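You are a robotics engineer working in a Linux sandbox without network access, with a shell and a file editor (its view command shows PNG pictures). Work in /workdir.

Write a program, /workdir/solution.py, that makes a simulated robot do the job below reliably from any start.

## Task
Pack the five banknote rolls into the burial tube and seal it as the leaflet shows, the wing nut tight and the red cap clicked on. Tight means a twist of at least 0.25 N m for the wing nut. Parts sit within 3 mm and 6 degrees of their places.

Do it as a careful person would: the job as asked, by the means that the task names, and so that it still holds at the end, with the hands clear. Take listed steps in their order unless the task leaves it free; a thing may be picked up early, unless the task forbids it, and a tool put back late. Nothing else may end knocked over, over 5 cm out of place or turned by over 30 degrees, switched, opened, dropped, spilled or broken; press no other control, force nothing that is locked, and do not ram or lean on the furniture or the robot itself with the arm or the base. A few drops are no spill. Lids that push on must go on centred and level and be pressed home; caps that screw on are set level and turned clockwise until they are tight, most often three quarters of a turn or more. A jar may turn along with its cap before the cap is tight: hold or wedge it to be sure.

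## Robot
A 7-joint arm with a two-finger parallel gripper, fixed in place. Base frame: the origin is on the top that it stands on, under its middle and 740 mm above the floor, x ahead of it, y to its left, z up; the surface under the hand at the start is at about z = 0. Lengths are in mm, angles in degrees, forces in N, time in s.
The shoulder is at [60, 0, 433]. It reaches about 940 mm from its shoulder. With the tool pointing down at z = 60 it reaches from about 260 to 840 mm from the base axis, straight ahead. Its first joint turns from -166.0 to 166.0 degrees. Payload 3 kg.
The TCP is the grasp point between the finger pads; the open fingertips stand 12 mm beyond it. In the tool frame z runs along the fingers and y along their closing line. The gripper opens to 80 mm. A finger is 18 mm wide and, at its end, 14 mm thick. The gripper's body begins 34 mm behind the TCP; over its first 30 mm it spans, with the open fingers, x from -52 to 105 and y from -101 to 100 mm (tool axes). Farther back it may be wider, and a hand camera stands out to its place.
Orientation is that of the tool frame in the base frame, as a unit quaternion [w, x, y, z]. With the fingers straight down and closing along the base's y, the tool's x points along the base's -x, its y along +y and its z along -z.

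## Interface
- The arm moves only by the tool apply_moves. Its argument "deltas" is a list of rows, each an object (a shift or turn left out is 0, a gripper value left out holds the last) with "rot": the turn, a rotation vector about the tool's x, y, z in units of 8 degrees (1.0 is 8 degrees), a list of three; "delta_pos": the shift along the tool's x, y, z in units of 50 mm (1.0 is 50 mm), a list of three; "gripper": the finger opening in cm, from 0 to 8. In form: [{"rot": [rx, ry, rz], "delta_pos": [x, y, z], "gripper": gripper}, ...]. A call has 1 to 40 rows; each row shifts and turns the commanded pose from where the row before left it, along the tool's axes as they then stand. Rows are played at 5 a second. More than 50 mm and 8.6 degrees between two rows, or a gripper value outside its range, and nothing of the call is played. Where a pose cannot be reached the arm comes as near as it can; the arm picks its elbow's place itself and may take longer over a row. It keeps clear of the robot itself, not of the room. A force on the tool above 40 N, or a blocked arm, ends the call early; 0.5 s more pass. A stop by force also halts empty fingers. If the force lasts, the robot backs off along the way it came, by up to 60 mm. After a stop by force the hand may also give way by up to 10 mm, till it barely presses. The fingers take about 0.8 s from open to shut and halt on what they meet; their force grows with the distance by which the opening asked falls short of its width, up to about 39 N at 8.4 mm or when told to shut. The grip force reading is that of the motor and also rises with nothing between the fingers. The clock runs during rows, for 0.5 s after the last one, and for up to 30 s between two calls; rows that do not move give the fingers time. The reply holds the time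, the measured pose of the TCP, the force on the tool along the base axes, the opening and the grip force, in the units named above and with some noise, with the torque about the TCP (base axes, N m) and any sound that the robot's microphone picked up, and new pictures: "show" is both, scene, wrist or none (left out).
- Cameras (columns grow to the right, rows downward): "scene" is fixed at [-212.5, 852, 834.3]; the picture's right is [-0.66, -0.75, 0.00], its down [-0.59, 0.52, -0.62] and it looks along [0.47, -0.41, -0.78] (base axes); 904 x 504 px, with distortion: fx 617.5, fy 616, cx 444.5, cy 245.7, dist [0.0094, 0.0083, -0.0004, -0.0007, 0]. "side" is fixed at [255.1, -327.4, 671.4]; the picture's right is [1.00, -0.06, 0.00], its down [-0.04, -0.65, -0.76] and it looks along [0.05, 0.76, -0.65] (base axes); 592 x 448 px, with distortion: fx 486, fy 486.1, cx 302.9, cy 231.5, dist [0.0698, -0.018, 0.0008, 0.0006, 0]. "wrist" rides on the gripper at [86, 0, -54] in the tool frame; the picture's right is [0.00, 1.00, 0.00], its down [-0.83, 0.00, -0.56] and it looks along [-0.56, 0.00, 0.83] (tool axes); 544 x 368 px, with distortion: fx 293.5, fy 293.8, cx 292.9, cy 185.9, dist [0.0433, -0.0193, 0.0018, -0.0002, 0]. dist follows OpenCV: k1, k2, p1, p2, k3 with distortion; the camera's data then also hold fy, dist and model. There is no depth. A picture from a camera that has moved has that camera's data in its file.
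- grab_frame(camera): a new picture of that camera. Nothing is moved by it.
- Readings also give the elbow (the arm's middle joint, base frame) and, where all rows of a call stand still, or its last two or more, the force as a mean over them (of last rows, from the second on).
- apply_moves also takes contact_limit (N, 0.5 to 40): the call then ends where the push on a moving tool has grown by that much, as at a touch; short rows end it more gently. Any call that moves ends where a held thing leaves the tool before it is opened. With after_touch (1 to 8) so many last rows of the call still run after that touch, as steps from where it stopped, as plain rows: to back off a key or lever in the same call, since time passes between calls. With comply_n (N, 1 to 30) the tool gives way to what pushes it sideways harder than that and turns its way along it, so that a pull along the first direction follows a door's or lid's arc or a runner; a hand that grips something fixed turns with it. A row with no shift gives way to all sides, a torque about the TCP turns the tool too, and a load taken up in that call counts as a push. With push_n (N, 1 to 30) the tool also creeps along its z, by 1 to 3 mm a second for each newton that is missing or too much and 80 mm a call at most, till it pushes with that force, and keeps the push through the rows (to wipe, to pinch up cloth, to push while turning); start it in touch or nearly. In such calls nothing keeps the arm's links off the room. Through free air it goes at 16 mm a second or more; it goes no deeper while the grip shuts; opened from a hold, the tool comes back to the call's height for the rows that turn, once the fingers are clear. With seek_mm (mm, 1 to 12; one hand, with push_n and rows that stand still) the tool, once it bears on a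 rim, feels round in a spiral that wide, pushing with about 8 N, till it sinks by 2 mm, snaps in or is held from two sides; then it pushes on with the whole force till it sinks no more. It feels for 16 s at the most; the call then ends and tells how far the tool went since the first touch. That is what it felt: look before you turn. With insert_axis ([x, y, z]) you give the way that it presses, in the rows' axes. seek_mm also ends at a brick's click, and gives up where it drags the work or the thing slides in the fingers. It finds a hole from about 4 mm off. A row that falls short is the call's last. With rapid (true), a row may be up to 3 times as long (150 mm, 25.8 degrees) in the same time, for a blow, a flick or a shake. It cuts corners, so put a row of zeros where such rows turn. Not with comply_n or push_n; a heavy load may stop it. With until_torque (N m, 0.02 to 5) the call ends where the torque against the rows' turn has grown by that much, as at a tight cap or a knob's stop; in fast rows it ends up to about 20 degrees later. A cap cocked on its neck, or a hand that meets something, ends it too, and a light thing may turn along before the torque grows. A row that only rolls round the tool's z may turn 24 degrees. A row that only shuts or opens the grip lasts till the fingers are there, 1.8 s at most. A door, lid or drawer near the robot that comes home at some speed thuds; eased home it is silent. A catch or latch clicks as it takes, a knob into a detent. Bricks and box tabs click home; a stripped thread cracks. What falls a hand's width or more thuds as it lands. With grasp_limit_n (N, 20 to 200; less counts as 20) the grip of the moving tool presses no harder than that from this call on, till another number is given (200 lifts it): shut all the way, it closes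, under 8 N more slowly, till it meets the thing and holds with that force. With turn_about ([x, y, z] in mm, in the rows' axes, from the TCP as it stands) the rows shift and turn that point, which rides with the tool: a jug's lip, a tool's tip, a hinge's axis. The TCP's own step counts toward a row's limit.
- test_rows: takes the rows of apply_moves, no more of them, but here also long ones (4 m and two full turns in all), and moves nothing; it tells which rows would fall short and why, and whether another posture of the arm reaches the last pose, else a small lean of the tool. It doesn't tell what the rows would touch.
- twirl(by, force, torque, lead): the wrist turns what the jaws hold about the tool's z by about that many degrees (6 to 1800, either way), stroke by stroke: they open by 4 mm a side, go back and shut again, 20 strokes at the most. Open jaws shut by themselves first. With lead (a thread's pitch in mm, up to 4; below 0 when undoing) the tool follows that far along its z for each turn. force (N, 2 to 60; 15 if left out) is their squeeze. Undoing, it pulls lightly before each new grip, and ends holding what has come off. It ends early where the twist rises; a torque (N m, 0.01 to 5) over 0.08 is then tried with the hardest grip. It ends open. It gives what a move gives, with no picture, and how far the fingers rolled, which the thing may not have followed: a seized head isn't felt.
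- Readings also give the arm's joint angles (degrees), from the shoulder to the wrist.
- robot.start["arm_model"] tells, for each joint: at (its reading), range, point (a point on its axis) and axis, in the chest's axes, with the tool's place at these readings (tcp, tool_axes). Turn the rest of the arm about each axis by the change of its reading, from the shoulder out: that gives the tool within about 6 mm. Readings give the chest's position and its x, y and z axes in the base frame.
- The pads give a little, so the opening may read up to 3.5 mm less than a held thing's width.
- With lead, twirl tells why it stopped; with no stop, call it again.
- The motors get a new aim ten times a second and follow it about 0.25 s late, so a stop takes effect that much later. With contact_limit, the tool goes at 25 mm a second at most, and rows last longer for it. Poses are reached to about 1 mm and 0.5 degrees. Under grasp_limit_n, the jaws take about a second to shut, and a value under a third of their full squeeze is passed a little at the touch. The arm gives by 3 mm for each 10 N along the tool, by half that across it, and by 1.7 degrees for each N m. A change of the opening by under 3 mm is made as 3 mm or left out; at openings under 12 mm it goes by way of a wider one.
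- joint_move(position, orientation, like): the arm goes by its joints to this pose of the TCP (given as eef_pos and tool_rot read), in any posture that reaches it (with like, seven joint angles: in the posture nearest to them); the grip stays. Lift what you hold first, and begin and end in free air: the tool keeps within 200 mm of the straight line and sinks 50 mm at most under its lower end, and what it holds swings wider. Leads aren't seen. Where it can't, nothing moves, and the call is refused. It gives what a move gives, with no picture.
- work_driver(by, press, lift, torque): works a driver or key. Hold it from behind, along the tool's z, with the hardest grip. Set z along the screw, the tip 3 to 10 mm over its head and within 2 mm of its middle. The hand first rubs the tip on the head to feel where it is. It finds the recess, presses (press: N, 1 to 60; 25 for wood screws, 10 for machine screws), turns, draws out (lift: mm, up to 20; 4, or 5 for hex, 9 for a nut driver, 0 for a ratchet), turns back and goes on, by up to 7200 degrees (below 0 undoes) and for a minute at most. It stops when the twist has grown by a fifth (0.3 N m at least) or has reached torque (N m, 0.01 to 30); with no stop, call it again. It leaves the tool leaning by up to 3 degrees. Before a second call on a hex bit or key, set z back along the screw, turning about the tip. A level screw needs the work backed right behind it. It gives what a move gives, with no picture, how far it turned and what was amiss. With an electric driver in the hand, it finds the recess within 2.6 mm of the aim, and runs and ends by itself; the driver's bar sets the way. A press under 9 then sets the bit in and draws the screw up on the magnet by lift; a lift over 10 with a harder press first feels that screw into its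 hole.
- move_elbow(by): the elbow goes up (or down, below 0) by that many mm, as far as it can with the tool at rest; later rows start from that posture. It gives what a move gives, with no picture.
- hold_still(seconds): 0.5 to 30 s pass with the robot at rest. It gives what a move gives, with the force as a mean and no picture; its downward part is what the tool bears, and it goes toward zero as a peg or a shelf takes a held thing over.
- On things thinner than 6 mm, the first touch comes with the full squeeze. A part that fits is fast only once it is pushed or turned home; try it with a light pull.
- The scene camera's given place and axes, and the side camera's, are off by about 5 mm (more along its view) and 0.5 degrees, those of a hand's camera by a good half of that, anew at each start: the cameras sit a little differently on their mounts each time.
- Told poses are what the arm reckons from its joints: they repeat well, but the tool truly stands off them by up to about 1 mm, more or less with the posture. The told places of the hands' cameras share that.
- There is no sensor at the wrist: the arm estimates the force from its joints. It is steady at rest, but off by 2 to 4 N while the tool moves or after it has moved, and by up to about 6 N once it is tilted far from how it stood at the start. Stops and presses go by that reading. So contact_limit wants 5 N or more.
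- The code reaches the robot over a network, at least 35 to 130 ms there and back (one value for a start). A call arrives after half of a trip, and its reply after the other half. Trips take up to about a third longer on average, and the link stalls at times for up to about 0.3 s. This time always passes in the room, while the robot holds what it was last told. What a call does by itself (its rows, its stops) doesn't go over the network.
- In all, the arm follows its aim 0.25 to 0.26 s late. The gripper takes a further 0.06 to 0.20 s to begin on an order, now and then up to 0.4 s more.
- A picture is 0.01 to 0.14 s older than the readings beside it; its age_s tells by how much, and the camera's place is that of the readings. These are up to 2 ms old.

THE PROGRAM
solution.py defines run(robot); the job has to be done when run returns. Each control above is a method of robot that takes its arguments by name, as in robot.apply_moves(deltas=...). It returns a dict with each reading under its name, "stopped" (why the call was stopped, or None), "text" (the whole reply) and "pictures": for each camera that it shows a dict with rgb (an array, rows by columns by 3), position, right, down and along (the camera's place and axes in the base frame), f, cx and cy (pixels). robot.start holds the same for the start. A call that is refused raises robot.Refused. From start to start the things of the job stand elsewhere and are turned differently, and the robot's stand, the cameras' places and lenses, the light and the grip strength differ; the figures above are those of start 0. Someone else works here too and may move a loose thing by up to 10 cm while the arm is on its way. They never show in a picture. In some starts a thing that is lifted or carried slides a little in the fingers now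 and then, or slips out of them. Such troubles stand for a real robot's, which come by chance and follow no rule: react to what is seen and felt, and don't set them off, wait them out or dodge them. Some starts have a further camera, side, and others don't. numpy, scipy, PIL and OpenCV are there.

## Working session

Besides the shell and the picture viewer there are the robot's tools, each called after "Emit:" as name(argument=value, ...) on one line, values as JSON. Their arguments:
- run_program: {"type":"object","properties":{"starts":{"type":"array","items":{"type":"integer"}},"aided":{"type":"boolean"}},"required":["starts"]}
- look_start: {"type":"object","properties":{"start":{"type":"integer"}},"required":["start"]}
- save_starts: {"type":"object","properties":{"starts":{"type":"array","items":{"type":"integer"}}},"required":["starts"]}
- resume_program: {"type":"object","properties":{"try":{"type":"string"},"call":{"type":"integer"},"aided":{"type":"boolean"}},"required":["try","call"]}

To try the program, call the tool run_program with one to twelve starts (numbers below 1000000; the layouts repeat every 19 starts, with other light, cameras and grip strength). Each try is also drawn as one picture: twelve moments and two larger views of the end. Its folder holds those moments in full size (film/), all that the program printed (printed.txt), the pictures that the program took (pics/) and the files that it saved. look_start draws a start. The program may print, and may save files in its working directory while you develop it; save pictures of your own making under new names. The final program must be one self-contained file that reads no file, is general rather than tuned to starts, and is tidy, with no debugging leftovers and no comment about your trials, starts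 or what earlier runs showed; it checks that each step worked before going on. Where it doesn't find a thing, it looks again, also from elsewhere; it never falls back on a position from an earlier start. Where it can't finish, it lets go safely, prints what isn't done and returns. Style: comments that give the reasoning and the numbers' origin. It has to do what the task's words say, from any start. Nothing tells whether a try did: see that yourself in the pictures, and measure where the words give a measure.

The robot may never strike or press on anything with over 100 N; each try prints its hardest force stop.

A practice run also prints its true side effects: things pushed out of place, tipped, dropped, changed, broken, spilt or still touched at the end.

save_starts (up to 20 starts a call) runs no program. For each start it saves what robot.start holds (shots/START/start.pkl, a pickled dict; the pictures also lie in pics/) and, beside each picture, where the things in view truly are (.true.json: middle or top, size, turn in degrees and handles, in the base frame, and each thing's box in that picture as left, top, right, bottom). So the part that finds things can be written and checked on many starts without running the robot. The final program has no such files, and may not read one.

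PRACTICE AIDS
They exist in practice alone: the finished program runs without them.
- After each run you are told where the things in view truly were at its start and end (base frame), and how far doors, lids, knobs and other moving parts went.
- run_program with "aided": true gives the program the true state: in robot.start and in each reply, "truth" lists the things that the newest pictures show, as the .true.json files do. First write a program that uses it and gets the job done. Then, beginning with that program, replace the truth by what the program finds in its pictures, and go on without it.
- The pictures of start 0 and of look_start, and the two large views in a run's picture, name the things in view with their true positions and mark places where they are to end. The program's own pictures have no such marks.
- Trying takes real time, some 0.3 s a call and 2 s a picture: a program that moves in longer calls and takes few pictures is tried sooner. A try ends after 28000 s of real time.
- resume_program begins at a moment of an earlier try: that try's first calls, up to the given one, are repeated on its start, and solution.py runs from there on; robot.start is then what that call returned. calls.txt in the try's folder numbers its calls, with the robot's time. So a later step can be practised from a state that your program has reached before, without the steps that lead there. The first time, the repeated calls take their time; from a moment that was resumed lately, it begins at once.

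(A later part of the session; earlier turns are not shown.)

```bash
cd /workdir; cat src/a_geo.py src/b_parts.py
```

```text
"""Pack five banknote rolls into the burial tube and seal it, in the leaflet's order:
seal ring, drying puck, roll carrier, rolls, pipe, lid, washer, wing nut, red cap.

Every part is a small solid model. The models are fitted to the edges in the hand camera's
pictures, and the same models keep the hand and the arm clear of things. Sizes of parts and of
the hand were measured in close pictures. Units: mm, degrees, N; poses are 4 x 4 matrices.

Four kinds of numbers recur:
- A slack (three shifts, three turns) says how far a thing may be off before it is fitted. It
  follows from what is known of it: a part on the board can only slide and turn, for example.
- Reaches are the pixels within which an edge is sought, from wide to narrow. The first covers the
  slack; the last, 1.5, is about the blur of a picture.
- Costs weigh one choice against another. A point stands for about 5 degrees of joint motion.
- Speeds (mm/s) are 60 to 200 in free air, 25 near things, and 6 to 12 where contact is expected:
  the arm stops 0.25 s late, and 12 mm/s keeps that within 3 mm, or 10 N.
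"""
import itertools
import re
from functools import cached_property, lru_cache, partial

import cv2
import numpy as np
from scipy.spatial import ConvexHull
from scipy.spatial.transform import Rotation

X, Z = np.eye(3)[::2]
inv, norm = np.linalg.inv, np.linalg.norm


class Trouble(Exception):
    """A step did not work as planned; it may be tried again after a new look."""


# ---------------------------------------------------------------------------------------------
# Poses

def pose(rotation=np.eye(3), place=(0, 0, 0)):
    T = np.eye(4)
    T[:3, :3], T[:3, 3] = rotation, place
    return T


def shift(vector):
    return pose(place=vector)


def turn(vector):
    """The pose of a rotation vector in degrees."""
    return pose(Rotation.from_rotvec(vector, degrees=True).as_matrix())


def spin(axis, angle):
    """Rotation matrices about a coordinate axis (0, 1 or 2), for any array of angles."""
    c, s = np.cos(np.radians(angle)), np.sin(np.radians(angle))
    i, j = (axis + 1) % 3, (axis + 2) % 3
    R = np.zeros(np.shape(angle) + (3, 3))
    R[..., axis, axis], R[..., i, i], R[..., j, j], R[..., j, i], R[..., i, j] = 1, c, c, s, -s
    return R


def put(T, points):
    """Points carried by a pose, or by each of an array of poses."""
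    points = np.asarray(points, float)
    if T.ndim == 2:
        return points @ T[:3, :3].T + T[:3, 3]
    return points @ np.swapaxes(T[..., :3, :3], -1, -2) + T[..., None, :3, 3]


def unit(v):
    return v / (norm(v, axis=-1, keepdims=True) + 1e-9)


def wrap(angle, period=360):
    return (angle + period / 2) % period - period / 2


def heading_of(v):
    return np.degrees(np.arctan2(v[1], v[0]))


def tilt_of(T):
    return np.degrees(np.arccos(np.clip(T[2, 2], -1, 1)))


def twist(A, B):
    """The rotation vector from pose A to pose B, in A's axes."""
    return Rotation.from_matrix(A[:3, :3].T @ B[:3, :3]).as_rotvec(degrees=True)


def swing(a, b):
    """The shortest turn that takes direction a to direction b."""
    axis = np.cross(a, b)
    return turn(unit(axis) * np.degrees(np.arctan2(norm(axis), np.dot(a, b))))


def about(point, T):
    """The motion T made about a point instead of the origin."""
    return shift(point) @ T @ shift(-np.asarray(point))


def raised(T, height):
    return shift(Z * height) @ T


def between(A, B, stride, sweep):
    """Poses after A up to B, no more than stride mm and sweep degrees apart."""
    way, bend = B[:3, 3] - A[:3, 3], twist(A, B)
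    count = max(1, int(np.ceil(max(norm(way) / stride, norm(bend) / sweep) - 1e-6)))
    return [shift(way * k / count) @ A @ turn(bend * k / count) for k in range(1, count + 1)]


def stance(heading, lean=0.0):
    """A tool pose with the fingers down. The hand camera looks toward the heading; with lean
    above 0 the hand leans that way, which lifts the camera's side."""
    return pose(spin(2, heading) @ spin(1, lean) @ np.diag([-1.0, 1.0, -1.0]))


# ---------------------------------------------------------------------------------------------
# Solids

def line_points(a, b, pitch):
    """Points along a line, short of its ends, with their tangents."""
    a, b = np.asarray(a, float), np.asarray(b, float)
    count = max(1, int(norm(b - a) / pitch))
    return a + np.outer((np.arange(count) + 0.5) / count, b - a), np.tile(unit(b - a), (count, 1))


class Tube:
    """A rod, ring or cone along z: radius below (and on top), from z0 to z1, with a bore."""

    def __init__(self, radius, z0, z1, bore=0.0, top=None, at=(0.0, 0.0)):
        self.radius, self.z0, self.z1, self.bore, self.at = radius, z0, z1, bore, np.array(at)
        self.slope = 0.0 if top is None else (top - radius) / (z1 - z0)

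    def radius_at(self, z):
        return self.radius + self.slope * (z - self.z0)

    def distance(self, P):
        rho, z = np.hypot(P[..., 0] - self.at[0], P[..., 1] - self.at[1]), P[..., 2]
        side = rho - (self.radius_at(np.clip(z, self.z0, self.z1)) if self.slope else self.radius)
        if self.bore:
            side = np.maximum(side, self.bore - rho)
        end = np.maximum(self.z0 - z, z - self.z1)
        return np.where((side > 0) & (end > 0), np.hypot(side, end), np.maximum(side, end))

    def blocks(self, P, D, grow):
        """Whether the lines from P to P + D pass through the solid, grown by so much."""
        p, d = P[:, :2] - self.at, D[:, :2]
        a, b = (d * d).sum(1) + 1e-9, (p * d).sum(1)
        radius = min(self.radius, self.radius_at(self.z1)) + grow
        half = np.sqrt(np.maximum(b * b - a * ((p * p).sum(1) - radius ** 2), 0))
        ends = (np.array([[self.z0 - grow], [self.z1 + grow]]) - P[:, 2]) / (D[:, 2] + 1e-9)
        first = np.maximum(np.maximum((-b - half) / a, ends.min(0)), 0)
        last = np.minimum(np.minimum((-b + half) / a, ends.max(0)), 1)
        widest = np.maximum(norm(p + d * first[:, None], axis=1), norm(p + d * last[:, None], axis=1))
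        return (first < last) & (widest > (self.bore and self.bore - grow))

    def creases(self, pitch):
        for z in (self.z0, self.z1):
            for r in filter(None, (self.radius_at(z), self.bore)):
                a = np.linspace(0, 2 * np.pi, max(12, int(2 * np.pi * r / pitch)), endpoint=False)
                out = np.c_[np.cos(a), np.sin(a), 0 * a]
                yield np.r_[self.at, z] + r * out, np.cross(Z, out)

    def limbs(self, eye, pitch):
        """The two lines where the round side turns away from the eye."""
        off = eye[:2] - self.at
        cosine = self.radius_at(eye[2]) / (norm(off) + 1e-9)
        if abs(cosine) < 1:
            for a in np.arctan2(off[1], off[0]) + np.arccos(cosine) * np.array([1, -1]):
                out = np.array([np.cos(a), np.sin(a)])
                ends = [np.r_[self.at + out * self.radius_at(z), z] for z in (self.z0, self.z1)]
                yield line_points(*ends, pitch)


class Block:
    """The convex solid round some corners. Its distance errs on the near side."""

    def __init__(self, corners):
        self.corners = np.array(corners, float)
        self.planes = np.unique(ConvexHull(self.corners).equations.round(4) + 0.0, axis=0)

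    def distance(self, P):
        flat = self.planes[:, :3] @ P.reshape(-1, 3).T + self.planes[:, 3:]
        return flat.max(0).reshape(P.shape[:-1])

    def blocks(self, P, D, grow):
        outside, rate = self.planes[:, :3] @ P.T + self.planes[:, 3:] - grow, self.planes[:, :3] @ D.T + 1e-9
        meets = -outside / rate
        return np.where(rate < 0, meets, 0).max(0, initial=0) < np.where(rate > 0, meets, 1).min(0, initial=1)

    def creases(self, pitch):
        on = np.abs(self.corners @ self.planes[:, :3].T + self.planes[:, 3]) < 0.1
        for i, j in itertools.combinations(range(len(on)), 2):
            if (on[i] & on[j]).sum() >= 2:
                yield line_points(self.corners[i], self.corners[j], pitch)

    def limbs(self, eye, pitch):
        return ()


def box(xs, ys, zs):
    return Block(list(itertools.product(xs, ys, zs)))


def prism(outline, ys):
    """An outline of (x, z) points drawn out along y."""
    return Block([(x, y, z) for x, z in outline for y in ys])


def rectangle(half_x, half_y, z, x=0.0, y=0.0):
    corners = [(x + i * half_x, y + j * half_y, z) for i, j in ((1, 1), (-1, 1), (-1, -1), (1, -1))]
    return list(zip(corners, corners[1:] + corners[:1]))


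def joined(pieces):
    return tuple(np.concatenate(column) for column in zip(*pieces))


class Shape:
    """Solids that move as one. pitch is the spacing of their edge points, tint their colour;
    lines, if given, are the only edges that pictures are searched for. Above the height dome,
    edges are rounded off and show only against the background."""

    def __init__(self, solids, pitch=50.0, name=None, tint=None, lines=None, dome=np.inf):
        self.solids, self.pitch, self.name, self.tint, self.dome = solids, pitch, name, tint, dome
        self.skin, tangents = joined(piece for s in solids for piece in s.creases(pitch))
        self.drawn = lines is not None
        self.edges = (joined(line_points(a, b, pitch) for a, b in lines) if self.drawn
                      else (self.skin, tangents))
        extent = np.concatenate([self.skin] + [s.corners for s in solids if isinstance(s, Block)])
        self.low, self.high = extent.min(0), extent.max(0)
        self.middle = (self.low + self.high) / 2
        self.radius = norm(extent - self.middle, axis=1).max()

    def distance(self, P):
        return np.min([s.distance(P) for s in self.solids], axis=0)

    def blocks(self, P, eye, grow=-0.15):
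        return np.any([s.blocks(P, eye - P, grow) for s in self.solids], axis=0)

    def outline(self, eye):
        """The edge points and tangents that an eye (in the shape's frame) can see."""
        if self.drawn:
            return self.edges
        P, T = joined([self.edges] + [p for s in self.solids for p in s.limbs(eye, self.pitch)])
        keep = ~self.blocks(P, eye) & (norm(np.cross(unit(eye - P), T), axis=1) > 0.3)
        soft = P[:, 2] > self.dome
        if soft.any():
            keep[soft] &= ~self.blocks(P[soft], 2 * P[soft] - eye)
        return P[keep], T[keep]


class Thing:
    """A shape at a pose in the base frame. One in doubt needs a close look before it is taken."""

    def __init__(self, shape, T, doubt=False):
        self.shape, self.T, self.name, self.doubt = shape, T, shape.name, doubt

    def moved(self, motion):
        return Thing(self.shape, motion @ self.T)

    @property
    def middle(self):
        return put(self.T, self.shape.middle)

    @cached_property
    def skin(self):
        return put(self.T, self.shape.skin)

    @cached_property
    def bounds(self):
        corners = put(self.T, list(itertools.product(*zip(self.shape.low, self.shape.high))))
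        return corners.min(0), corners.max(0)


def gap(points, things, radii=0.0, far=40.0):
    """For each set of points (the last axis but one), the least distance to any of the things.
    Gaps wider than far are of no interest."""
    least = np.full(points.shape[:-1], far) + radii
    flat, out = points.reshape(-1, 3), least.reshape(-1)
    slack = far + np.max(radii)
    low, high = flat.min(0) - slack, flat.max(0) + slack
    for thing in things:
        shape = thing.shape
        if (thing.bounds[0] > high).any() or (thing.bounds[1] < low).any():
            continue
        local = thing.T[:3, :3].T @ flat.T - (thing.T[:3, 3] @ thing.T[:3, :3])[:, None]
        near = np.flatnonzero(((local > shape.low[:, None] - slack)
                               & (local < shape.high[:, None] + slack)).all(0))
        if len(near):
            out[near] = np.minimum(out[near], shape.distance(local[:, near].T))
    return (least - radii).min(-1)


def hidden(points, eye, things, grow=-0.15):
    """Which points lie behind any of the things, as seen from the eye."""
    out, rays = np.zeros(len(points), bool), unit(points - eye)
    for thing in things:
        passes = norm(np.cross(rays, thing.middle - eye), axis=1)
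        near = np.flatnonzero(passes < thing.shape.radius + grow + 1)
        if len(near):
            back = inv(thing.T)
            out[near] |= thing.shape.blocks(put(back, points[near]), put(back, eye), grow)
    return out

# ---------------------------------------------------------------------------------------------
# The kit. A part's origin is the middle of its underside, with z up as in the leaflet.

BORE = 4.3                                  # all that goes on the 8 mm rod has this hole
CUPS = [put(turn(Z * 72 * k), X * 35.1) for k in range(5)]
CUP_FLOOR, CUP_RIM = 4.0, 21.5
WING = [(8.2, 1.3), (22.4, 8.2), (24.7, 18.0), (20.1, 21.3), (8.2, 11.5)]

SHAPES = {shape.name: shape for shape in (
    Shape([Tube(58, 0, 6, bore=52.1)], 6, "ring"),
    Shape([Tube(27, 0, 14, bore=4.5)], 3, "puck", "blue"),
    Shape([Tube(50.5, 0, CUP_FLOOR, bore=BORE), Tube(8, CUP_FLOOR, 48, bore=BORE)]
          + [Tube(15.15, CUP_FLOOR, CUP_RIM, bore=12.65, at=c[:2]) for c in CUPS], 5, "carrier"),
    Shape([Tube(10.7, 0, 2, top=12), Tube(12, 2, 63), Tube(12, 63, 65, top=10.7), Tube(1.7, -0.1, 65.1)],
          2.5, "roll", "orange"),
    Shape([Tube(55.2, 0, 110, bore=52.1)], 6, "pipe"),
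    Shape([Tube(51.5, 0, 10, bore=BORE), Tube(57.8, 10, 16, bore=BORE), Tube(20.5, 16, 31.5, bore=BORE)],
          4, "lid"),
    Shape([Tube(15, 0, 9, bore=4.4)], 2, "washer"),
    Shape([Tube(9.3, 0, 12, bore=4.2), Tube(9.3, 12, 13, bore=4.2, top=8.1), prism(WING, (-1.8, 1.8)),
           prism([(-x, z) for x, z in WING], (-1.8, 1.8))], 1.8, "nut"),
    Shape([Tube(7.4, 0, 20.5, bore=4), Tube(7.4, 20.5, 23, top=4)], 1.5, "cap", "red", dome=20))}

SMALL, STEEL, DISCS = ("washer", "nut", "cap"), ("washer", "nut"), ("washer", "puck")

# The foot: a square plate, the spigot that ring and pipe go round, and the rod.
PLATE, SPIGOT, ROD_TIP = 10.0, 24.0, 186.0
FOOT = Shape([box((-60, 60), (-60, 60), (0, PLATE)), Tube(51.5, PLATE, SPIGOT, top=49.3),
              Tube(4, SPIGOT, ROD_TIP)], 5)

# Where each part's underside comes to rest, above the foot's: the heights of the parts under it.
# The nut slides down to where its thread takes, and is then screwed down onto the washer.
SEATS = {"ring": PLATE, "puck": SPIGOT, "carrier": SPIGOT + 14, "pipe": PLATE + 6, "lid": 116.0,
         "washer": 147.5, "nut": 164.0, "cap": 177.4}
NUT_DOWN, THREAD_PITCH = 156.5, 1.25        # an M8 thread

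# The board's frame: the origin is on the table under its middle, x points to the leaflet, y along
# the board. Fixed on it are the foot's frame, two rails for the ring and five roll holders.
BOARD_TOP, RAIL_TOP, BOARD_HALF = 8.0, 14.0, np.array([150.0, 350.0])
FOOT_PLACE = np.array([30.0, 0.0, BOARD_TOP])
RAILS = [box((12, 128), (y - 3, y + 3), (BOARD_TOP, RAIL_TOP)) for y in (130, 190)]
HOLDERS = [Tube(17, BOARD_TOP, 16, bore=12.8, at=(x, 295)) for x in range(-110, 111, 55)]
BOARD = Shape([box((-150, 150), (-350, 350), (0, BOARD_TOP))], 10,
              lines=rectangle(144, 344, BOARD_TOP) + rectangle(68.6, 68.6, 16, 30)
              + rectangle(60.8, 60.8, 16, 30))
FRAME = Shape([box((-38.6, 98.6), (-68.6, 68.6), (BOARD_TOP, 16))], 4,
              lines=rectangle(68.6, 68.6, 16, 30) + rectangle(60.8, 60.8, 16, 30))
FITTINGS = Shape(RAILS + HOLDERS, 6)

# The leaflet leans back at 60 degrees on a prop; the origin is under its lower edge.
CARD = [(0, -210, 5), (0, 210, 5), (148, 210, 266), (148, -210, 266)]
LEAFLET = Shape([prism([(-3, 0), (195, 0), (153, 266), (148, 266)], (-210, 210))], 10,
                lines=list(zip(CARD, CARD[1:] + CARD[:1])))
LEAFLET_PLACE = np.array([169.5, 0.0, 0.0])

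# The table, and the two walls of the corner it stands in (the board's frame).
TABLE = Shape([box((-1500, 1500), (-1500, 1500), (-300, 0))], 500)
WALLS = Shape([box((365, 900), (-1500, 1500), (0, 1500)), box((-1500, 900), (620, 1200), (0, 1500))], 500)
```

```bash
cd /workdir; cat src/c_arm.py
```

```text
# ---------------------------------------------------------------------------------------------
# The robot's body. Lengths and ranges are those of robot.start["arm_model"] with all joints at 0;
# the joints turn about z and y by turns.

SHOULDER = np.array([60.0, 0.0, 433.0])
LINKS = np.array([[0, 0, 0], [0, 0, 0], [0, 0, 316], [82.5, 0, 0], [-82.5, 0, 384], [0, 0, 0],
                  [-88, 0, 207]], float)
RANGES = np.array([[-164, 164], [-99, 99], [-164, 164], [6, 174], [-164, 164], [-33, 179],
                   [-209, 119]], float)

# The stand: plate, column and camera mast. Then the arm's own foot.
STAND = Thing(Shape([box((-210, 153), (-130, 215), (66, 101)), Tube(95, 0, 70),
                     Tube(38, 100, 1500, at=(-160, 170))], 40), np.eye(4))
TRUNK = Thing(Shape([Tube(76, 100, 250, at=(60, 0)), box((-100, 60), (-95, 95), (100, 235)),
                     Tube(66, 250, 400, at=(60, 0))]), np.eye(4))

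# Balls that cover the links: (joint, x, y, z, radius) in the frame behind that joint.
BALLS = np.array([
    (0, 0, -68, 0, 60), (0, 0, 0, 0, 62), (0, 0, 68, 0, 60), (0, 0, -35, -65, 60),
    (1, 0, 35, 65, 60), (1, 0, 0, 135, 60), (2, 0, 0, -110, 60), (2, 25, 20, -55, 60),
    (3, 0, 58, 0, 56), (3, 0, 0, 0, 58), (3, 0, -58, 0, 56), (3, -50, -25, 50, 60),
    (4, 0, 0, -275, 60), (4, 0, 10, -220, 60), (4, 0, 48, -175, 48), (4, 0, 75, -130, 42),
    (4, 0, 85, -90, 42), (4, 0, 85, -48, 46), (4, 0, 80, 0, 53), (4, 0, 35, 0, 55),
    (5, 0, -8, 0, 53), (5, -45, 0, 0, 52), (5, -88, 0, -40, 49), (5, -88, 0, -5, 49),
    (5, -88, 0, 35, 48), (6, 0, 0, -135, 49), (6, 16, -62, -124, 29), (6, -16, -62, -124, 29),
    (6, 0, 62, -113, 16), (6, 0, 90, -113, 16),
    (6, 0, -72, -68, 42), (6, 0, 0, -68, 42), (6, 0, 72, -68, 42), (6, 92, 0, -66, 24),
    (6, -38, 0, -62, 26), (6, 0, 45, -10, 24), (6, 0, -45, -10, 24)], float)
UPPER_ARM, FOREARM, WRIST, HAND = slice(0, 8), slice(8, 17), slice(17, 30), slice(30, None)


def lattice(block, pitch):
    """Points all over a block of eight corners that are listed as by box()."""
    c = block.corners.reshape(2, 2, 2, 3)
    counts = [int(np.ceil(norm(np.diff(c, axis=k), axis=-1).max() / pitch)) + 1 for k in range(3)]
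    weights = [np.c_[np.linspace(1, 0, n), np.linspace(0, 1, n)] for n in counts]
    outer = np.ones(counts, bool)
    outer[1:-1, 1:-1, 1:-1] = False
    return np.einsum("ia,jb,kc,abcd->ijkd", *weights, c)[outer]


def fingers(opening):
    """Tip, slanting shank and root of both fingers, in the tool frame."""
    pieces = [((-9, 9), [(0, 12), (0, -3.5), (14, 12), (14, -3.5)]),
              ((-10, 10), [(6, -3.5), (15, -24), (15.5, -3.5), (31, -24)]),
              ((-10.5, 10.5), [(12, -24), (12, -34), (31, -24), (31, -34)])]
    return [Block([(x, side * (opening / 2 + out), z) for x in xs for out, z in outline])
            for side in (1, -1) for xs, outline in pieces]


# The palm, the box on its back, the camera and its stalk.
HAND_BODY = np.concatenate([lattice(block, 7.5) for block in (
    Block([(s * x, y, z) for s in (-1, 1) for y in (-101, 101) for x, z in ((19, -34), (27, -104))]),
    box((-52, -24), (-16, 16), (-82, -42)),
    prism([(73, -64), (99, -47), (86, -86), (112, -68)], (-14, 14)),
    prism([(24, -102), (24, -87), (84, -81), (78, -68)], (-6, 6)))])


@lru_cache(maxsize=None)
def finger_points(opening):
    return np.concatenate([lattice(block, 5.0) for block in fingers(opening)])


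def hand_points(opening):
    return np.concatenate([HAND_BODY, finger_points(round(opening * 2) / 2)])


def frames(q):
    """The poses behind the seven joints, the last being the tool's; q may hold many postures."""
    q = np.asarray(q, float)
    out = np.zeros(q.shape + (4, 4))
    place, R = SHOULDER, np.eye(3)
    for i in range(7):
        place, R = place + R @ LINKS[i], R @ spin(1 if i % 2 else 2, q[..., i])
        out[..., i, :3, :3], out[..., i, :3, 3], out[..., i, 3, 3] = R, place, 1
    return out


def headroom(q):
    """Degrees left to each joint. The elbow's lower end is the straight arm, at 27 degrees."""
    low = np.maximum(RANGES[:, 0], [-999, -999, -999, 27, -999, -999, -999])
    return np.minimum(q - low, RANGES[:, 1] - q)


def postures(T):
    """All postures that reach a tool pose, found in closed form for each angle of the last joint:
    that fixes the wrist's middle, whose distance gives the elbow, and so on inward."""
    q7 = np.arange(*RANGES[6], 1.5)
    F6 = T[:3, :3] @ spin(2, -q7)
    wrist = T[:3, 3] - F6 @ LINKS[6] - SHOULDER
    upper, lower = LINKS[2] + LINKS[3], LINKS[4]
    cosine = ((wrist ** 2).sum(1) - upper @ upper - lower @ lower) / (2 * norm(upper) * norm(lower))
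    found = []
    with np.errstate(invalid="ignore"):
        q4 = np.degrees(np.arccos(cosine) + np.arccos(unit(upper) @ unit(lower)))
        in4, in6 = spin(1, -q4) @ upper + lower, np.einsum("nji,nj->ni", F6, wrist)
        roll = np.degrees(np.arcsin(-in6[:, 1] / in4[:, 0]))
        for q5 in (roll, wrap(180 - roll)):
            q6 = np.arctan2(in4[:, 0] * np.cos(np.radians(q5)), in4[:, 2]) - np.arctan2(in6[:, 0], in6[:, 2])
            q6 = wrap(np.degrees(q6) - RANGES[5].mean()) + RANGES[5].mean()
            F3 = F6 @ spin(1, -q6) @ spin(2, -q5) @ spin(1, -q4)
            for s in (1, -1):
                shoulder = np.degrees([np.arctan2(s * F3[:, 1, 2], s * F3[:, 0, 2]),
                                       s * np.arccos(F3[:, 2, 2]),
                                       np.arctan2(s * F3[:, 2, 1], -s * F3[:, 2, 0])])
                found.append(np.c_[shoulder.T, q4, q5, q6, q7])
        found = np.concatenate(found)
        return found[(headroom(found) > 3).all(1)]


def follow(q, path):
    """The postures that rows along a path lead to: the arm takes the least joint motion."""
    trail = [q]
    scale = np.array([0.003] * 3 + [1.0] * 3)      # brings mm and radians to a like size
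    for T in path:
        for _ in range(2):
            F = frames(q)
            axes = np.where((np.arange(7) % 2)[:, None], F[..., :3, 1], F[..., :3, 2])
            tool = F[:, 6]
            J = np.concatenate([np.cross(axes, tool[:, None, :3, 3] - F[..., :3, 3]), axes], -1) * scale
            bend = np.cross(tool[:, :3, :3], T[:3, :3], axis=-2).sum(-1) / 2
            error = np.c_[T[:3, 3] - tool[:, :3, 3], bend] * scale
            weights = np.linalg.solve(np.swapaxes(J, 1, 2) @ J + 1e-5 * np.eye(6), error[..., None])
            q = q + np.degrees(J @ weights)[..., 0]
        trail.append(q)
    return np.stack(trail, 1)


def arm_gap(q, things):
    """The least gap of the arm's links to the things and to the robot itself."""
    F = frames(q)[..., BALLS[:, 0].astype(int), :, :]
    P, r = np.einsum("...ij,...j->...i", F[..., :3, :3], BALLS[:, 1:4]) + F[..., :3, 3], BALLS[:, 4]
    links, outer = slice(4, HAND.start), slice(WRIST.start, None)
    least = np.minimum(gap(P[..., links, :], things, r[links]), gap(P[..., outer, :], [TRUNK], r[outer]))
    for a, b in ((UPPER_ARM, outer), (FOREARM, HAND)):
        apart = norm(P[..., a, None, :] - P[..., None, b, :], axis=-1) - r[a, None] - r[b]
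        least = np.minimum(least, apart.min((-1, -2)))
    return least


def strain(q):
    """How awkward a posture is: joints near their ends, the elbow or wrist swung out."""
    return (0.25 * (np.clip(16 - headroom(q), 0, None) ** 2).sum(-1)
            + 0.25 * np.abs(q[..., 2]) + 0.15 * np.abs(q[..., 4]) + np.clip(np.abs(q[..., 4]) - 110, 0, None))


def journey(a, b):
    """The effort of a joint move, in degrees; the last joint alone does little harm."""
    return norm((b - a) * [1, 1, 1, 1, 0.8, 0.8, 0.5], axis=-1)


ARM_MARGIN = 10.0       # the balls are generous, so the true gap is wider


def best_posture(path, things, near, spare=3.0):
    """The cost and the postures along a path of tool poses, or None where the arm can't make it
    with spare degrees left to each joint. The path begins at its tightest pose; rows retrace it
    the same way in both directions."""
    q = postures(path[0])
    if not len(q):
        return None
    q = q[np.argsort(strain(q) + 0.2 * journey(near, q))]
    _, first = np.unique((q / 14).round(), axis=0, return_index=True)
    steps = [T for A, B in zip(path, path[1:]) for T in between(A, B, 20, 10)]
    trails = follow(q[np.sort(first)[:40]], steps)
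    arrives = norm(frames(trails[:, -1])[:, 6, :3, 3] - path[-1][:3, 3], axis=1) < 1
    trails = trails[arrives & (headroom(trails).min((1, 2)) > spare)]
    if not len(trails):
        return None
    clear = arm_gap(trails, things).min(1)
    cost = strain(trails).max(1) + 0.2 * journey(near, trails[:, -1]) + 2 * np.clip(25 - clear, 0, None)
    cost[clear < ARM_MARGIN] = np.inf
    best = cost.argmin()
    return (cost[best], trails[best]) if np.isfinite(cost[best]) else None


def route(start, goal, things, points):
    """Postures to pass so that joint moves from start to goal keep the arm and the points (the
    hand and its load, in the tool frame) clear: straight, or by way of postures out of a cloud
    that lies above the straight way. Branches grow through the cloud from both ends till they meet."""
    def room(q):
        # With the margin of 22 mm, the 8 keep the hand outside the 26 that the robot insists on.
        tool = put(frames(q)[..., 6, :, :], points)
        return np.min([gap(tool, things), gap(tool, [TRUNK]) - 8, arm_gap(q, things) + 12], axis=0)

    margin = min(22.0, room(np.array([start, goal])).min() - 2)

    def free(a, b):
        way = np.linspace(a, b, int(np.abs(b - a).max() / 2.5) + 2)
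        return all(room(part).min() >= margin for part in (way[::6], way))

    if free(start, goal):
        return [goal]
    cloud = np.concatenate([follow(q[None], between(T, raised(T, 280), 20, 10))[0, 2::3]
                            for q in np.linspace(start, goal, 5) for T in [frames(q)[6]]])
    random, trees = np.random.default_rng(0), ([[start]], [[goal]])

    def length(way):        # each stop costs time too
        return journey(np.array(way[:-1]), np.array(way[1:])).sum() + 25 * len(way)

    for spread in (0, 12, 25, 40, 60, 60):
        stops = random.normal(np.repeat(cloud, 3, axis=0), spread) if spread else cloud
        stops = stops[(headroom(stops).min(1) > 4) & (room(stops) > margin)]
        for tree, q in itertools.product(trees, stops):
            nearest = min(tree, key=lambda branch: journey(branch[-1], q))
            for branch in (tree[0], nearest):
                if free(branch[-1], q):
                    tree.append(branch + [q])
                    break
        pairs = sorted(itertools.product(*trees), key=lambda pair: journey(pair[0][-1], pair[1][-1]))[:150]
        for out, back in sorted(pairs, key=lambda pair: length(pair[0] + pair[1][::-1])):
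            if free(out[-1], back[-1]):
                return out[1:] + back[::-1][np.array_equal(out[-1], back[-1]):]
    raise Trouble("no clear way for the arm")


def straight_legs(a, b):
    """A joint move in legs that joint_move takes as they are: it allows 200 mm of bulge and
    50 mm of sag."""
    P = frames(np.linspace(a, b, 15))[:, 6, :3, 3]
    bulge = norm(P - np.linspace(P[0], P[-1], 15), axis=1).max()
    if bulge < 150 and P[:, 2].min() > min(P[0, 2], P[-1, 2]) - 30:
        return [b]
    return straight_legs(a, (a + b) / 2) + straight_legs((a + b) / 2, b)


class Arm:
    """The robot's controls in the base frame. Rows count from the commanded pose, kept in aim."""

    def __init__(self, robot):
        self.robot, self.clicked = robot, False
        self.note(robot.start)
        self.aim = self.tool

    def note(self, reply):
        w, x, y, z = reply["tool_rot"]
        self.reply, self.width = reply, reply["width"]
        self.tool = pose(Rotation.from_quat([x, y, z, w]).as_matrix(), reply["eef_pos"])
        self.q = np.array(reply["joint angles"])
        self.clicked |= bool(re.search("heard: .*(snap|click)", reply.get("text", "")))
        return reply

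    def astray(self):
        """Poses are reached to 1 mm and 0.5 degrees; more means a load or a lost aim."""
        return norm(self.tool[:3, 3] - self.aim[:3, 3]) > 1.6 or norm(twist(self.tool, self.aim)) > 0.9

    def move(self, *targets, speed=200.0, sweep=8.0, opening=None, rest=0, loaded=False, **options):
        """Straight lines through the targets at speed mm/s; a target may be a pair (pose, speed).
        Returns why the call was stopped, or None. Unless loaded, a lost aim is taken anew."""
        if not loaded and self.astray():
            self.aim = self.tool
        path = [self.aim]
        for target in targets:
            T, pace = target if isinstance(target, tuple) else (target, speed)
            path += between(path[-1], T, pace / 5, sweep)
        # Rows are played at 5 a second, 40 to a call, in units of 8 degrees, 50 mm and 1 cm.
        rows = [{"rot": (twist(A, B) / 8).round(6).tolist(),
                 "delta_pos": (put(inv(A), B[:3, 3]) / 50).round(6).tolist()}
                for A, B in zip(path, path[1:])] + [{} for _ in range(rest)]
        if opening is not None:
            rows[0]["gripper"] = float(np.clip(opening, 0, 80)) / 10
        show = options.pop("show", None)
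        for first in range(0, len(rows), 40):
            extra = {"show": show} if show and first + 40 >= len(rows) else {}
            reply = self.note(self.robot.apply_moves(deltas=rows[first:first + 40], **options, **extra))
            if reply["stopped"]:
                self.aim = self.tool
                return reply["stopped"]
        self.aim = path[-1]
        return None

    def glide(self, *targets, **options):
        """A move through free air, which has to arrive."""
        stopped = self.move(*targets, **options)
        if stopped or norm(self.tool[:3, 3] - self.aim[:3, 3]) > 5:
            raise Trouble(f"the hand did not arrive ({stopped})")

    def grip(self, opening, **options):
        self.move(opening=opening, rest=1, loaded=True, **options)

    def travel(self, goal, things, points):
        """Go to a posture by the joints, round the things."""
        for stop in route(self.q, goal, things, points):
            for q in straight_legs(self.q, stop):
                self.leg(q)

    def leg(self, q, halvings=3):
        """One joint move. A refused one is made in halves, and a refused short one by rows."""
        T = frames(q)[6]
        x, y, z, w = Rotation.from_matrix(T[:3, :3]).as_quat().tolist()
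        try:
            self.note(self.robot.joint_move(position=T[:3, 3].tolist(), orientation=[w, x, y, z],
                                            like=q.tolist()))
        except self.robot.Refused:
            if not halvings:
                return self.glide(T)
            self.leg((self.q + q) / 2, halvings - 1)
            return self.leg(q, halvings - 1)
        self.aim = self.tool if self.reply["stopped"] else T
        if self.reply["stopped"]:
            raise Trouble(f"the arm was stopped on its way ({self.reply['stopped']})")
```

```bash
cd /workdir; cat src/g_plan.py src/h_hand.py
```

```text
# ---------------------------------------------------------------------------------------------
# Ways to hold the parts, and the choice among them

PAD, FINGERTIP = 4.3, 12.0      # the middle and the end of the pads, beyond the TCP
PAD_HALF = np.array([9, 7.75])  # half of their width and of their length


def pad_drop(lean):
    """How far the pads' lowest corner is under their middle."""
    return PAD_HALF @ [abs(np.sin(np.radians(lean))), np.cos(np.radians(lean))]


def pinch(pad, lean, heading=0):
    """The hand pose that has the pads' middle at a point."""
    return shift(pad) @ stance(heading, lean) @ shift(-Z * PAD)


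class Hold:
    """The tool's pose in a part's frame. The part is width wide there; the jaws come and go with
    spare mm more."""

    def __init__(self, T, width, spare=14, cost=0.0):
        self.T, self.width, self.spare, self.cost = T, width, spare, cost


def overturning(name, leans):
    """Holds for a disc that lies upside down. Leaning far one way and then far the other, the hand
    stands it on its edge, from where it is taken like any lying part."""
    shape = SHAPES[name]
    return [Hold(about(shape.middle, turn(X * 180)) @ pinch((0, 0, pad_drop(a) + 1.6), a), round(2 * shape.high[0]))
            for a in leans]


# With the fingers straight down the rod would strike the palm long before the big parts are home.
# Leaning by about 40 degrees lets it pass between the palm and the camera. Lying parts are taken
# with the hand leaning one way, so that it leans the other way once they stand.
STEEP = (38, 43, 47)
HOLDS = {
    "ring": [Hold(pinch((0, y, pad_drop(a) + z), a), 6, 16, 10 * (z + 2))
             for a in STEEP + (0, 20, -20) for y in (-55, 55) for z in (-2, 0.8)],
    "puck": [Hold(pinch((2, 0, pad_drop(a) + z), a), 54, cost=4 * z)
             for a in STEEP + (0, 10, 20, 30, -10, -20, -28) for z in (2, 5)]
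    + [Hold(pinch((0, 0, 10), a), 54, cost=30) for a in (52, -32, -58)] + overturning("puck", (48, -31)),
    "carrier": [Hold(pinch((1, 0, 42), a, heading), 16)
                for a in STEEP[:2] + (0,) for heading in range(0, 72, 12)],
    "roll": [Hold(pinch((2 * np.sign(a), 0, 57 if abs(a) < 40 else 52), a), 24, 13, 0.2 * abs(a))
             for a in (12, 24, 34, 44, 62, 0, -28, -43, -52)],
    "pipe": [Hold(pinch((0, y, 104), a), 3, 16) for a in STEEP[:2] + (0, -20, -35) for y in (-53.6, 53.6)],
    "lid": [Hold(pinch((1, 0, pad_drop(a) + 18), a), 43, 12) for a in STEEP[:2] + (0, 20, -20)],
    "washer": [Hold(pinch((0, 0, pad_drop(a) + 1.6), a), 30, cost=0.5 * abs(a))
               for a in (0, 10, -10, 20, -20, 30, -28, 40, 48)]
    + [Hold(pinch((-2, 0, 8), a), 30, cost=30) for a in (-43, -50)] + overturning("washer", (48, -31)),
    "nut": [Hold(pinch((0, 0, pad_drop(0) + 1.6), 0), 18)],
    "cap": [Hold(pinch((6 * np.sign(a), 0, 15), a), 15, cost=0.3 * abs(a)) for a in (-43, -50, -58, 62, 70)]
    + [Hold(pinch((0, 0, 20), 0), 15)],
}
SYMMETRY = {"carrier": 72, "nut": 180}      # all others are round; they are tried every 10 degrees


class Goal:
    """A pose for a part. The part goes in straight down through its last depth mm, and is let go
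    between fall[0] and fall[1] mm above the pose."""

    def __init__(self, T, depth=0.0, fall=(0.0, 0.0), cost=0.0):
        self.T, self.depth, self.fall, self.cost = T, depth, fall, cost


class Berth:
    """Where the hand takes or leaves a part that is turned so at its goal: the hand's pose when it
    is clear above it (top), and the posture that the joint move there ends in."""

    def __init__(self, cost, goal, turned_by, top, q):
        self.cost, self.goal, self.turned_by, self.top, self.q = cost, goal, turned_by, top, q


def room(tools, opening, things):
    """The gap that hand poses leave. The body needs 2.5 mm more than the fingers, being farther
    from the camera; table and board are so well known that fingertips may come 3 mm nearer."""
    floors = [t for t in things if t.shape in (TABLE, BOARD)]
    tips = put(tools, finger_points(opening))
    return np.min([gap(put(tools, HAND_BODY), things, far=8) - 2.5, gap(tips, floors, far=2) * 3,
                   gap(tips, [t for t in things if t not in floors], far=6)], axis=0)


TIGHT = 1.5     # the least room to plan with: the arm is true to about 1 mm


def lowest_lift(tools, opening, things, fall):
    """For each hand pose, the least lift within fall that leaves room, and the room there. Things
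    stand on the table, so room only grows with the lift."""
    def lifted(heights):
        return room(tools + heights[:, None, None] * (shift(Z) - np.eye(4)), opening, things)

    low, high = (np.full(len(tools), float(h)) for h in fall)
    enough = np.minimum(TIGHT + 0.5, lifted(high) - 0.1)
    high = np.where(lifted(low) >= enough, low, high)
    while (high - low).max() > 0.4:
        middle = (low + high) / 2
        good = lifted(middle) >= enough
        low, high = np.where(good, low, middle), np.where(good, middle, high)
    return high, lifted(high + 3 * (high > fall[0]))


def aloft(tool, points, things):
    """The hand pose raised till the points are at travel height and well clear of all."""
    tool = raised(tool, max(20, TRAVEL_HEIGHT - put(tool, points)[:, 2].min()))
    for _ in range(14):
        if gap(put(tool, points), things) > 20:
            break
        tool = raised(tool, 12)
    return tool


def lead_in(part):
    """The hand comes straight down on a part, except that a finger has to enter a tipped pipe by its
    mouth. Then it comes down with this shift, of a fingertip's length and 10 mm to spare."""
    return shift(part.T[:3, 2] * 26 * (part.name == "pipe" and abs(part.T[2, 2]) < 0.97))


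def best_berth(shape, hold, goals, things, near, taken=None):
    """The best way to have the hand at one of the goals with this hold, or None. taken is the part
    itself where it is still to be taken."""
    opening = hold.width + (hold.spare if taken else 8)
    turns, options = [turn(Z * a) for a in range(0, 360, SYMMETRY.get(shape.name, 10))], []
    for goal in goals:
        tools = goal.T @ np.array(turns) @ hold.T
        keep = np.flatnonzero((tools[:, 2, 2] < 0.1) & (np.abs(tools[:, 2, 1]) < 0.37))     # jaws about level
        if len(keep):
            keep = keep[room(shift(Z * goal.fall[1]) @ tools[keep], opening, things) >= TIGHT]
        if len(keep):
            lifts, rooms = lowest_lift(tools[keep], opening, things, goal.fall)
            # A fall, a narrow gap and slanting jaws all count against a berth.
            costs = 0.5 * lifts + 8 * np.clip(4.5 - rooms, 0, None) + 60 * np.abs(tools[keep, 2, 1])
            options += [(goal.cost + cost, goal, turns[k], raised(tools[k], lift))
                        for cost, k, lift in zip(costs, keep, lifts)]
    points = np.concatenate([hand_points(80)[::3], put(inv(hold.T), shape.skin)])
    best = None
    for cost, goal, turned_by, tool in sorted(options, key=lambda o: o[0]):
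        if best and cost + 10 > best.cost:
            break
        if not len(postures(tool)):
            continue
        aside = lead_in(taken) if taken else np.eye(4)
        top = aloft(raised(aside @ goal.T @ turned_by @ hold.T, goal.depth), points, things)
        way = np.array(between(aside @ tool, top, 15, 10))
        if min(room(way, opening, things).min(), room(tool[None], hold.width, things)[0] + 1) < TIGHT:
            continue
        if taken and room(way[:4], opening, [taken]).min() < 1 or gap(put(top, points), things + [TRUNK]) <= 12:
            continue
        found = best_posture([tool, aside @ tool, top], things, near)
        if found and (best is None or cost + found[0] < best.cost):
            best = Berth(cost + found[0], goal, turned_by, top, found[1][-1])
    return best


def contacts(part):
    """Pairs of opposite points where the jaws can take a part however it lies, each with a cost."""
    if part.name == "nut":      # across the hub, on the wing tips, or 25 degrees askew across the hub
        spots = np.array([(0, 9, 7), (24.5, 0, 16), (3.8, 8.2, 7), (-3.8, 8.2, 7)])
        return [(put(part.T, [P, P * [-1, -1, 1]]), cost) for P, cost in zip(spots, (50, 50, 90, 90))]
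    if abs(part.T[2, 2]) > 0.9 or part.name not in ("roll", "cap"):
        return []
    radius, length = part.shape.high[::2]
    across = np.outer([1, -1], radius * unit(np.cross(Z, part.T[:3, 2])))
    stations = (length / 2, 9, length - 9) if part.name == "roll" else (length / 2,)
    return ([(put(part.T, Z * z) + across, 50 + 0.3 * abs(z - length / 2)) for z in stations]
            + [(put(part.T, [0 * Z, length * Z]) + Z * radius / 4, 80)])


def free_holds(part, things):
    """Holds for a part as it happens to lie: about level jaws, leaning either way, and as low as
    there is room. Best are those where both points of contact lie well inside the pads."""
    holds = []
    for (P, cost), side, lean in itertools.product(contacts(part), (90, -90), (-26, -13, 0, 15, 30, 40, 48)):
        span = P[0] - P[1]
        ahead, width = np.cross(Z, unit(span)), norm(span[:2])
        tools = np.array([pinch(P.mean(0) + ahead * way, lean, heading_of(span) + side)
                          for way in (0, -3, 3)])
        lifts, clear = lowest_lift(tools, width + 13, things, (0, 12))
        tools[:, 2, 3] += lifts
        inside = (PAD_HALF - np.abs(put(inv(tools), P)[..., ::2] - [0, PAD])).min((1, 2))
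        inside[clear < TIGHT] = -np.inf
        if inside.max() > -0.5 and abs(unit(span)[2]) < 0.4:    # steeper, it would slide on the pads
            holds.append(Hold(inv(part.T) @ tools[inside.argmax()], width, 13, cost - 4 * inside.max()))
    return holds


class Choice:
    """The ways to take one of some like parts, each worked out when it is first needed. Holds that
    have led to trouble (shunned) are used only if the others are much worse."""

    def __init__(self, parts, things, near, shunned=()):
        self.others = {part: [t for t in things if t is not part] for part in parts}
        self.ways = [(hold.cost + 60 * shunned.count(hold), hold, part) for part in parts
                     for hold in HOLDS[part.name] + free_holds(part, self.others[part])]
        self.ways.sort(key=lambda way: way[0])
        self.near, self.takes = near, {}

    def take(self, part, hold):
        if (part, hold) not in self.takes:
            self.takes[part, hold] = best_berth(part.shape, hold, [Goal(part.T)], self.others[part],
                                                self.near, taken=part)
        return self.takes[part, hold]

    def transfer(self, goals):
        """The best part to take, its hold, and the berths for taking it and for leaving it at one
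        of the goals; or None."""
        best, leaves = (np.inf,), {}
        for cost, hold, part in self.ways:
            leave = leaves.get(hold, False)
            if leave is None or cost + (leave.cost if leave else 5) + 8 > best[0]:
                continue
            take = self.take(part, hold)
            if take and not leave:
                leave = leaves[hold] = best_berth(part.shape, hold, goals, self.others[part], take.q)
            if take and leave and cost + take.cost + leave.cost < best[0]:
                best = cost + take.cost + leave.cost, part, hold, take, leave
        return best[1:] or None


# ---------------------------------------------------------------------------------------------
# Taking parts and putting them down

# The squeeze in N: gentle for paper and for the thin cap, the gripper's full force for the rest.
FULL_SQUEEZE = 200
SQUEEZE = {"roll": 26, "cap": 26}
TOUCH = 7       # N; the force reading is off by up to 4 N while the arm moves


def unspun(found, before):
    """A round part's turn about its own axis cannot be seen, so it stays as it was taken to be."""
    if found.name in SYMMETRY:
        return found
    leaned = swing(before.T[:3, 2], found.T[:3, 2]) @ before.T
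    return Thing(found.shape, pose(leaned[:3, :3], found.T[:3, 3]))


class Hands(Bench):
    def relocated(self, thing, views):
        """The thing as fresh pictures show it, close to where it was thought to be. From now till it
        is in the hand it counts as in doubt."""
        others, small, thing.doubt = self.screens(thing), thing.name in SMALL, True
        flat = min(abs(wrap(tilt_of(thing.T), 90)), abs(tilt_of(thing.T) - LYING["nut"])) < 0.5
        slack = np.array([2, 2, 0, 0, 0, 5] if flat else [2, 2, 1, 2, 2, 4])
        found = thing
        for size in (1, 0.4) if small else ():
            found = best_motion(found, shakes(found.middle, size * slack), views, others, "fine")[1]
        found = fit(found, views, others, 1.5 * slack, (2, 1.5) if small else (5, 3.5, 2.5, 1.5))
        merit, sights = merit_of(found, views[-1:], others), evidence(found, views[-1:], others)[1]
        self.trace("relocated", thing=thing, found=found, views=views, merit=merit, sights=sights)
        if sights > 0.25 and merit < 0.7 * sure(thing.name):      # a mostly hidden thing tells nothing
            raise Trouble(f"the {thing.name} is not where it was")
        return self.suspect(thing, unspun(found, thing).T)

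    def take(self, thing, hold, berth):
        """Go over the thing, look again from two heights, grip it and lift it."""
        arm, opening, self.hold = self.arm, hold.width + hold.spare, hold
        self.travel(berth.q)
        views = [self.look(opening=80)]
        self.review(views[0], thing)
        thing = self.relocated(thing, views)
        above = raised(lead_in(thing) @ thing.T @ berth.turned_by @ hold.T, 60)
        if arm.aim[2, 3] > above[2, 3] + 30:
            wide = room(np.array(between(above, arm.aim, 20, 10)), 80, self.things()).min() > 3
            arm.glide(above, opening=80 if wide else opening)
            views.append(self.look())
            self.review(views[-1], thing)
            thing = self.relocated(thing, views)
        # The plan left 1.5 mm of room; the fresh look may use up part of that.
        tool = thing.T @ berth.turned_by @ hold.T
        if room(tool[None], opening, self.things(thing))[0] < 0.8:
            tool = raised(tool, lowest_lift(tool[None], opening, self.things(thing), (0, 1.5))[0][0])
        door = lead_in(thing) @ tool
        if room(np.array(between(arm.aim, door, 10, 10)), opening, self.things(thing)).min() < 0.3:
            raise Trouble(f"there is no room to take the {thing.name}")
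        arm.glide(raised(door, min(30, arm.aim[2, 3] - door[2, 3])), opening=opening, speed=60)
        stopped = arm.move(door, tool, speed=25, contact_limit=TOUCH + 1)
        if stopped and norm(arm.tool[:3, 3] - tool[:3, 3]) > 2:
            raise Trouble(f"the fingers met something on the way to the {thing.name}")
        arm.clicked = False
        arm.grip(0, grasp_limit_n=SQUEEZE.get(thing.name, FULL_SQUEEZE))
        self.trace("gripped", goal=tool)
        if not self.grips():
            arm.grip(opening)
            raise Trouble(f"the {thing.name} is not between the fingers")
        self.loose.remove(thing)
        self.held = Thing(thing.shape, inv(tool) @ thing.T @ berth.turned_by)
        top = raised(arm.aim, berth.top[2, 3] - arm.aim[2, 3])
        arm.glide((raised(arm.aim, 12), 40), top, speed=120, loaded=True)

    def grips(self):
        """The pads give and have grooves, so the opening may read up to 3.5 mm too little."""
        return max(1, self.hold.width - 5) < self.arm.width < self.hold.width + 3

    def study_load(self, view):
        """Measure how the part sits in the fingers."""
        tool = self.arm.tool
        thing = self.held.moved(tool)
        if hidden(thing.skin, view.eye, self.things(), 1).mean() > 0.15:
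            return      # the rod can get between the camera and the load
        found, merit = pose_in_hand(thing, view, tool, put(tool, Z * PAD))
        self.trace("in hand", thing=thing, found=unspun(found, thing), views=[view], merit=merit)
        if not self.grips() or merit < 0.13:        # low, as the fingers hide much of it
            raise Trouble(f"the {thing.name} is not seen in the hand")
        self.held = unspun(found, thing).moved(inv(tool))

    def stack_error(self, view):
        """Where this picture shows the foot and what is built on it, as a motion from where they
        are thought to be. It takes up the arm's own error in this posture."""
        group = [self.foot, self.frame] + self.built
        error = correction(group, [view], self.screens(*group), [2, 2, 0.5, 0.1, 0.1, 0.3], (4, 3, 2, 1.5))
        self.trace("stack", thing=self.foot, found=self.foot.moved(error), views=[view], group=[t.moved(error) for t in group])
        return error

    def watch_carrier(self, view):
        """The carrier has play on the rod and turns freely. Note how a picture shows it and its
        rolls now; returns that motion."""
        error, others = self.stack_error(view), self.screens(*self.built[2:])
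        group = [t.moved(error) for t in self.built[2:]]
        turns = slides(group[0].T, [0], [0], range(-20, 21))
        # A roll has play in its cup, so it counts for less.
        merit = sum(matches(t, turns, [view], others + [o for o in group if o is not t])
                    * (0.3 if t.name == "roll" else 1) for t in group)
        rough = turns[merit.argmax()]
        group = [t.moved(rough) for t in group]
        likeness, sights = evidence(group[0], [view], others + group[1:])
        if sights < 0.25 or likeness < 0.5 * sure("carrier"):
            return np.eye(4)    # with the camera's side of the hand down, it is out of view from high up
        fine = correction(group, [view], others, [0.5, 0.5, 0, 0, 0, 2], (3, 2, 1.5))
        change = inv(error) @ fine @ rough @ error
        self.trace("cups", thing=self.built[2].moved(error), found=self.built[2].moved(error @ change), views=[view], group=[t.moved(error @ change) for t in self.built[2:]], like=likeness, sights=sights, off=wrap(heading_of((change @ self.built[2].T)[:, 0]) - self.heading, 72))
        self.built[2:] = [t.moved(change) for t in self.built[2:]]
        return change

    def aim_load(self, berth):
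        """Look at the load and at its goal; returns the hand pose that would seat it."""
        view, goal = self.look(), berth.goal
        self.study_load(view)
        if goal.depth and self.held.name == "roll":
            goal.T = self.watch_carrier(view) @ goal.T
        error = self.stack_error(view) if goal.depth else np.eye(4)
        return error @ goal.T @ berth.turned_by @ inv(self.held.T)

    def bring(self, berth):
        """Carry the part to just above where it first meets something; returns the seating pose."""
        self.travel(berth.q)
        seat, depth = self.aim_load(berth), berth.goal.depth or berth.goal.fall[1]
        way = [raised(seat, max(berth.top[2, 3] - seat[2, 3], depth + 12)), raised(seat, depth + 8)]
        if room(np.array(between(*way, 10, 10)), self.arm.width, self.things()).min() < -1:
            raise Trouble(f"there is no room for the hand with the {self.held.name}")
        self.arm.glide(*way, speed=120)
        if berth.goal.depth:
            seat = self.aim_load(berth)
            self.arm.glide(raised(seat, depth + 4), speed=30)
        return seat

    def lower(self, berth, seat):
        """Lower the part till it is home, or as far as the hand has room. Where it catches on a
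        rim, feel round for the way in."""
        arm, name, goal = self.arm, self.held.name, berth.goal
        (lift,), (clear,) = lowest_lift(seat[None], self.hold.width + 8, self.things(), goal.fall)
        if clear < -1 and goal.depth:
            raise Trouble(f"there is no room for the hand with the {name}")
        aimed = seat[:2, 3]
        for feel in (True, True, False):
            # Slowly where it enters and where it lands, as a stop comes 0.25 s late.
            inside = max(lift, arm.tool[2, 3] - seat[2, 3] - 10)
            stopped = arm.move((raised(seat, inside), 12), (raised(seat, max(lift, min(inside, 4))), 25),
                               (raised(seat, lift or -2.5), 8), contact_limit=TOUCH, loaded=True)
            self.trace("lowered", goal=seat, lift=lift)
            if not self.grips():
                raise Trouble(f"the {name} left the fingers on its way in")
            if not stopped or arm.tool[2, 3] < seat[2, 3] + max(lift + 2.5, 4 if goal.depth and name != "roll" else 6):
                return
            if not (feel and goal.depth):
                raise Trouble(f"the {name} does not go down to its place")
            arm.move(rest=2, loaded=True, push_n=8, seek_mm=3, insert_axis=(-arm.tool[2, :3]).tolist())
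            self.trace("felt", goal=seat, text=arm.reply["stopped"])
            arm.aim = arm.tool
            seat = shift((arm.tool[:3, 3] - seat[:3, 3]) * [1, 1, 0]) @ seat
            if norm(seat[:2, 3] - aimed) > 7:       # more than two spirals of 3 mm
                raise Trouble(f"the {name} slid off beside its place")

    def press(self, force, way):
        """Press straight down, slowly as the stop comes 0.25 s late, and ease off again. The arm
        gives by up to half a millimetre for each newton."""
        arm, give = self.arm, force / 2 + 2
        if not arm.move(raised(arm.aim, -way - give), speed=6, contact_limit=force, loaded=True):
            arm.move(raised(arm.aim, give), speed=25, loaded=True)
        self.trace("pressed", text=self.arm.reply["stopped"])

    def let_go(self, height):
        """Open by 4 mm a side, which frees the pads, and leave straight up."""
        arm = self.arm
        arm.grip(self.hold.width + 8)
        self.held = None
        arm.aim = arm.tool if arm.astray() else arm.aim
        arm.glide((raised(arm.aim, 16), 40), raised(arm.aim, max(20, height - arm.aim[2, 3])))

    def back_off(self):
        """After trouble: up and clear. A load that is gone has fallen about where it was."""
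        arm = self.arm
        arm.move(rest=2, loaded=True)
        if self.held and not self.grips():
            lost, self.held = self.held.moved(arm.tool), None
            self.fallen.add(lost.name)
            fall = lost.skin[:, 2].min() - self.level(lost.middle)
            self.suspect(lost, raised(lost.T, -fall))
        top = aloft(arm.tool, self.body(), self.things())
        arm.move((raised(arm.tool, 16), 40), top, speed=100)

    def trace(self, *what, **data):
        pass
```

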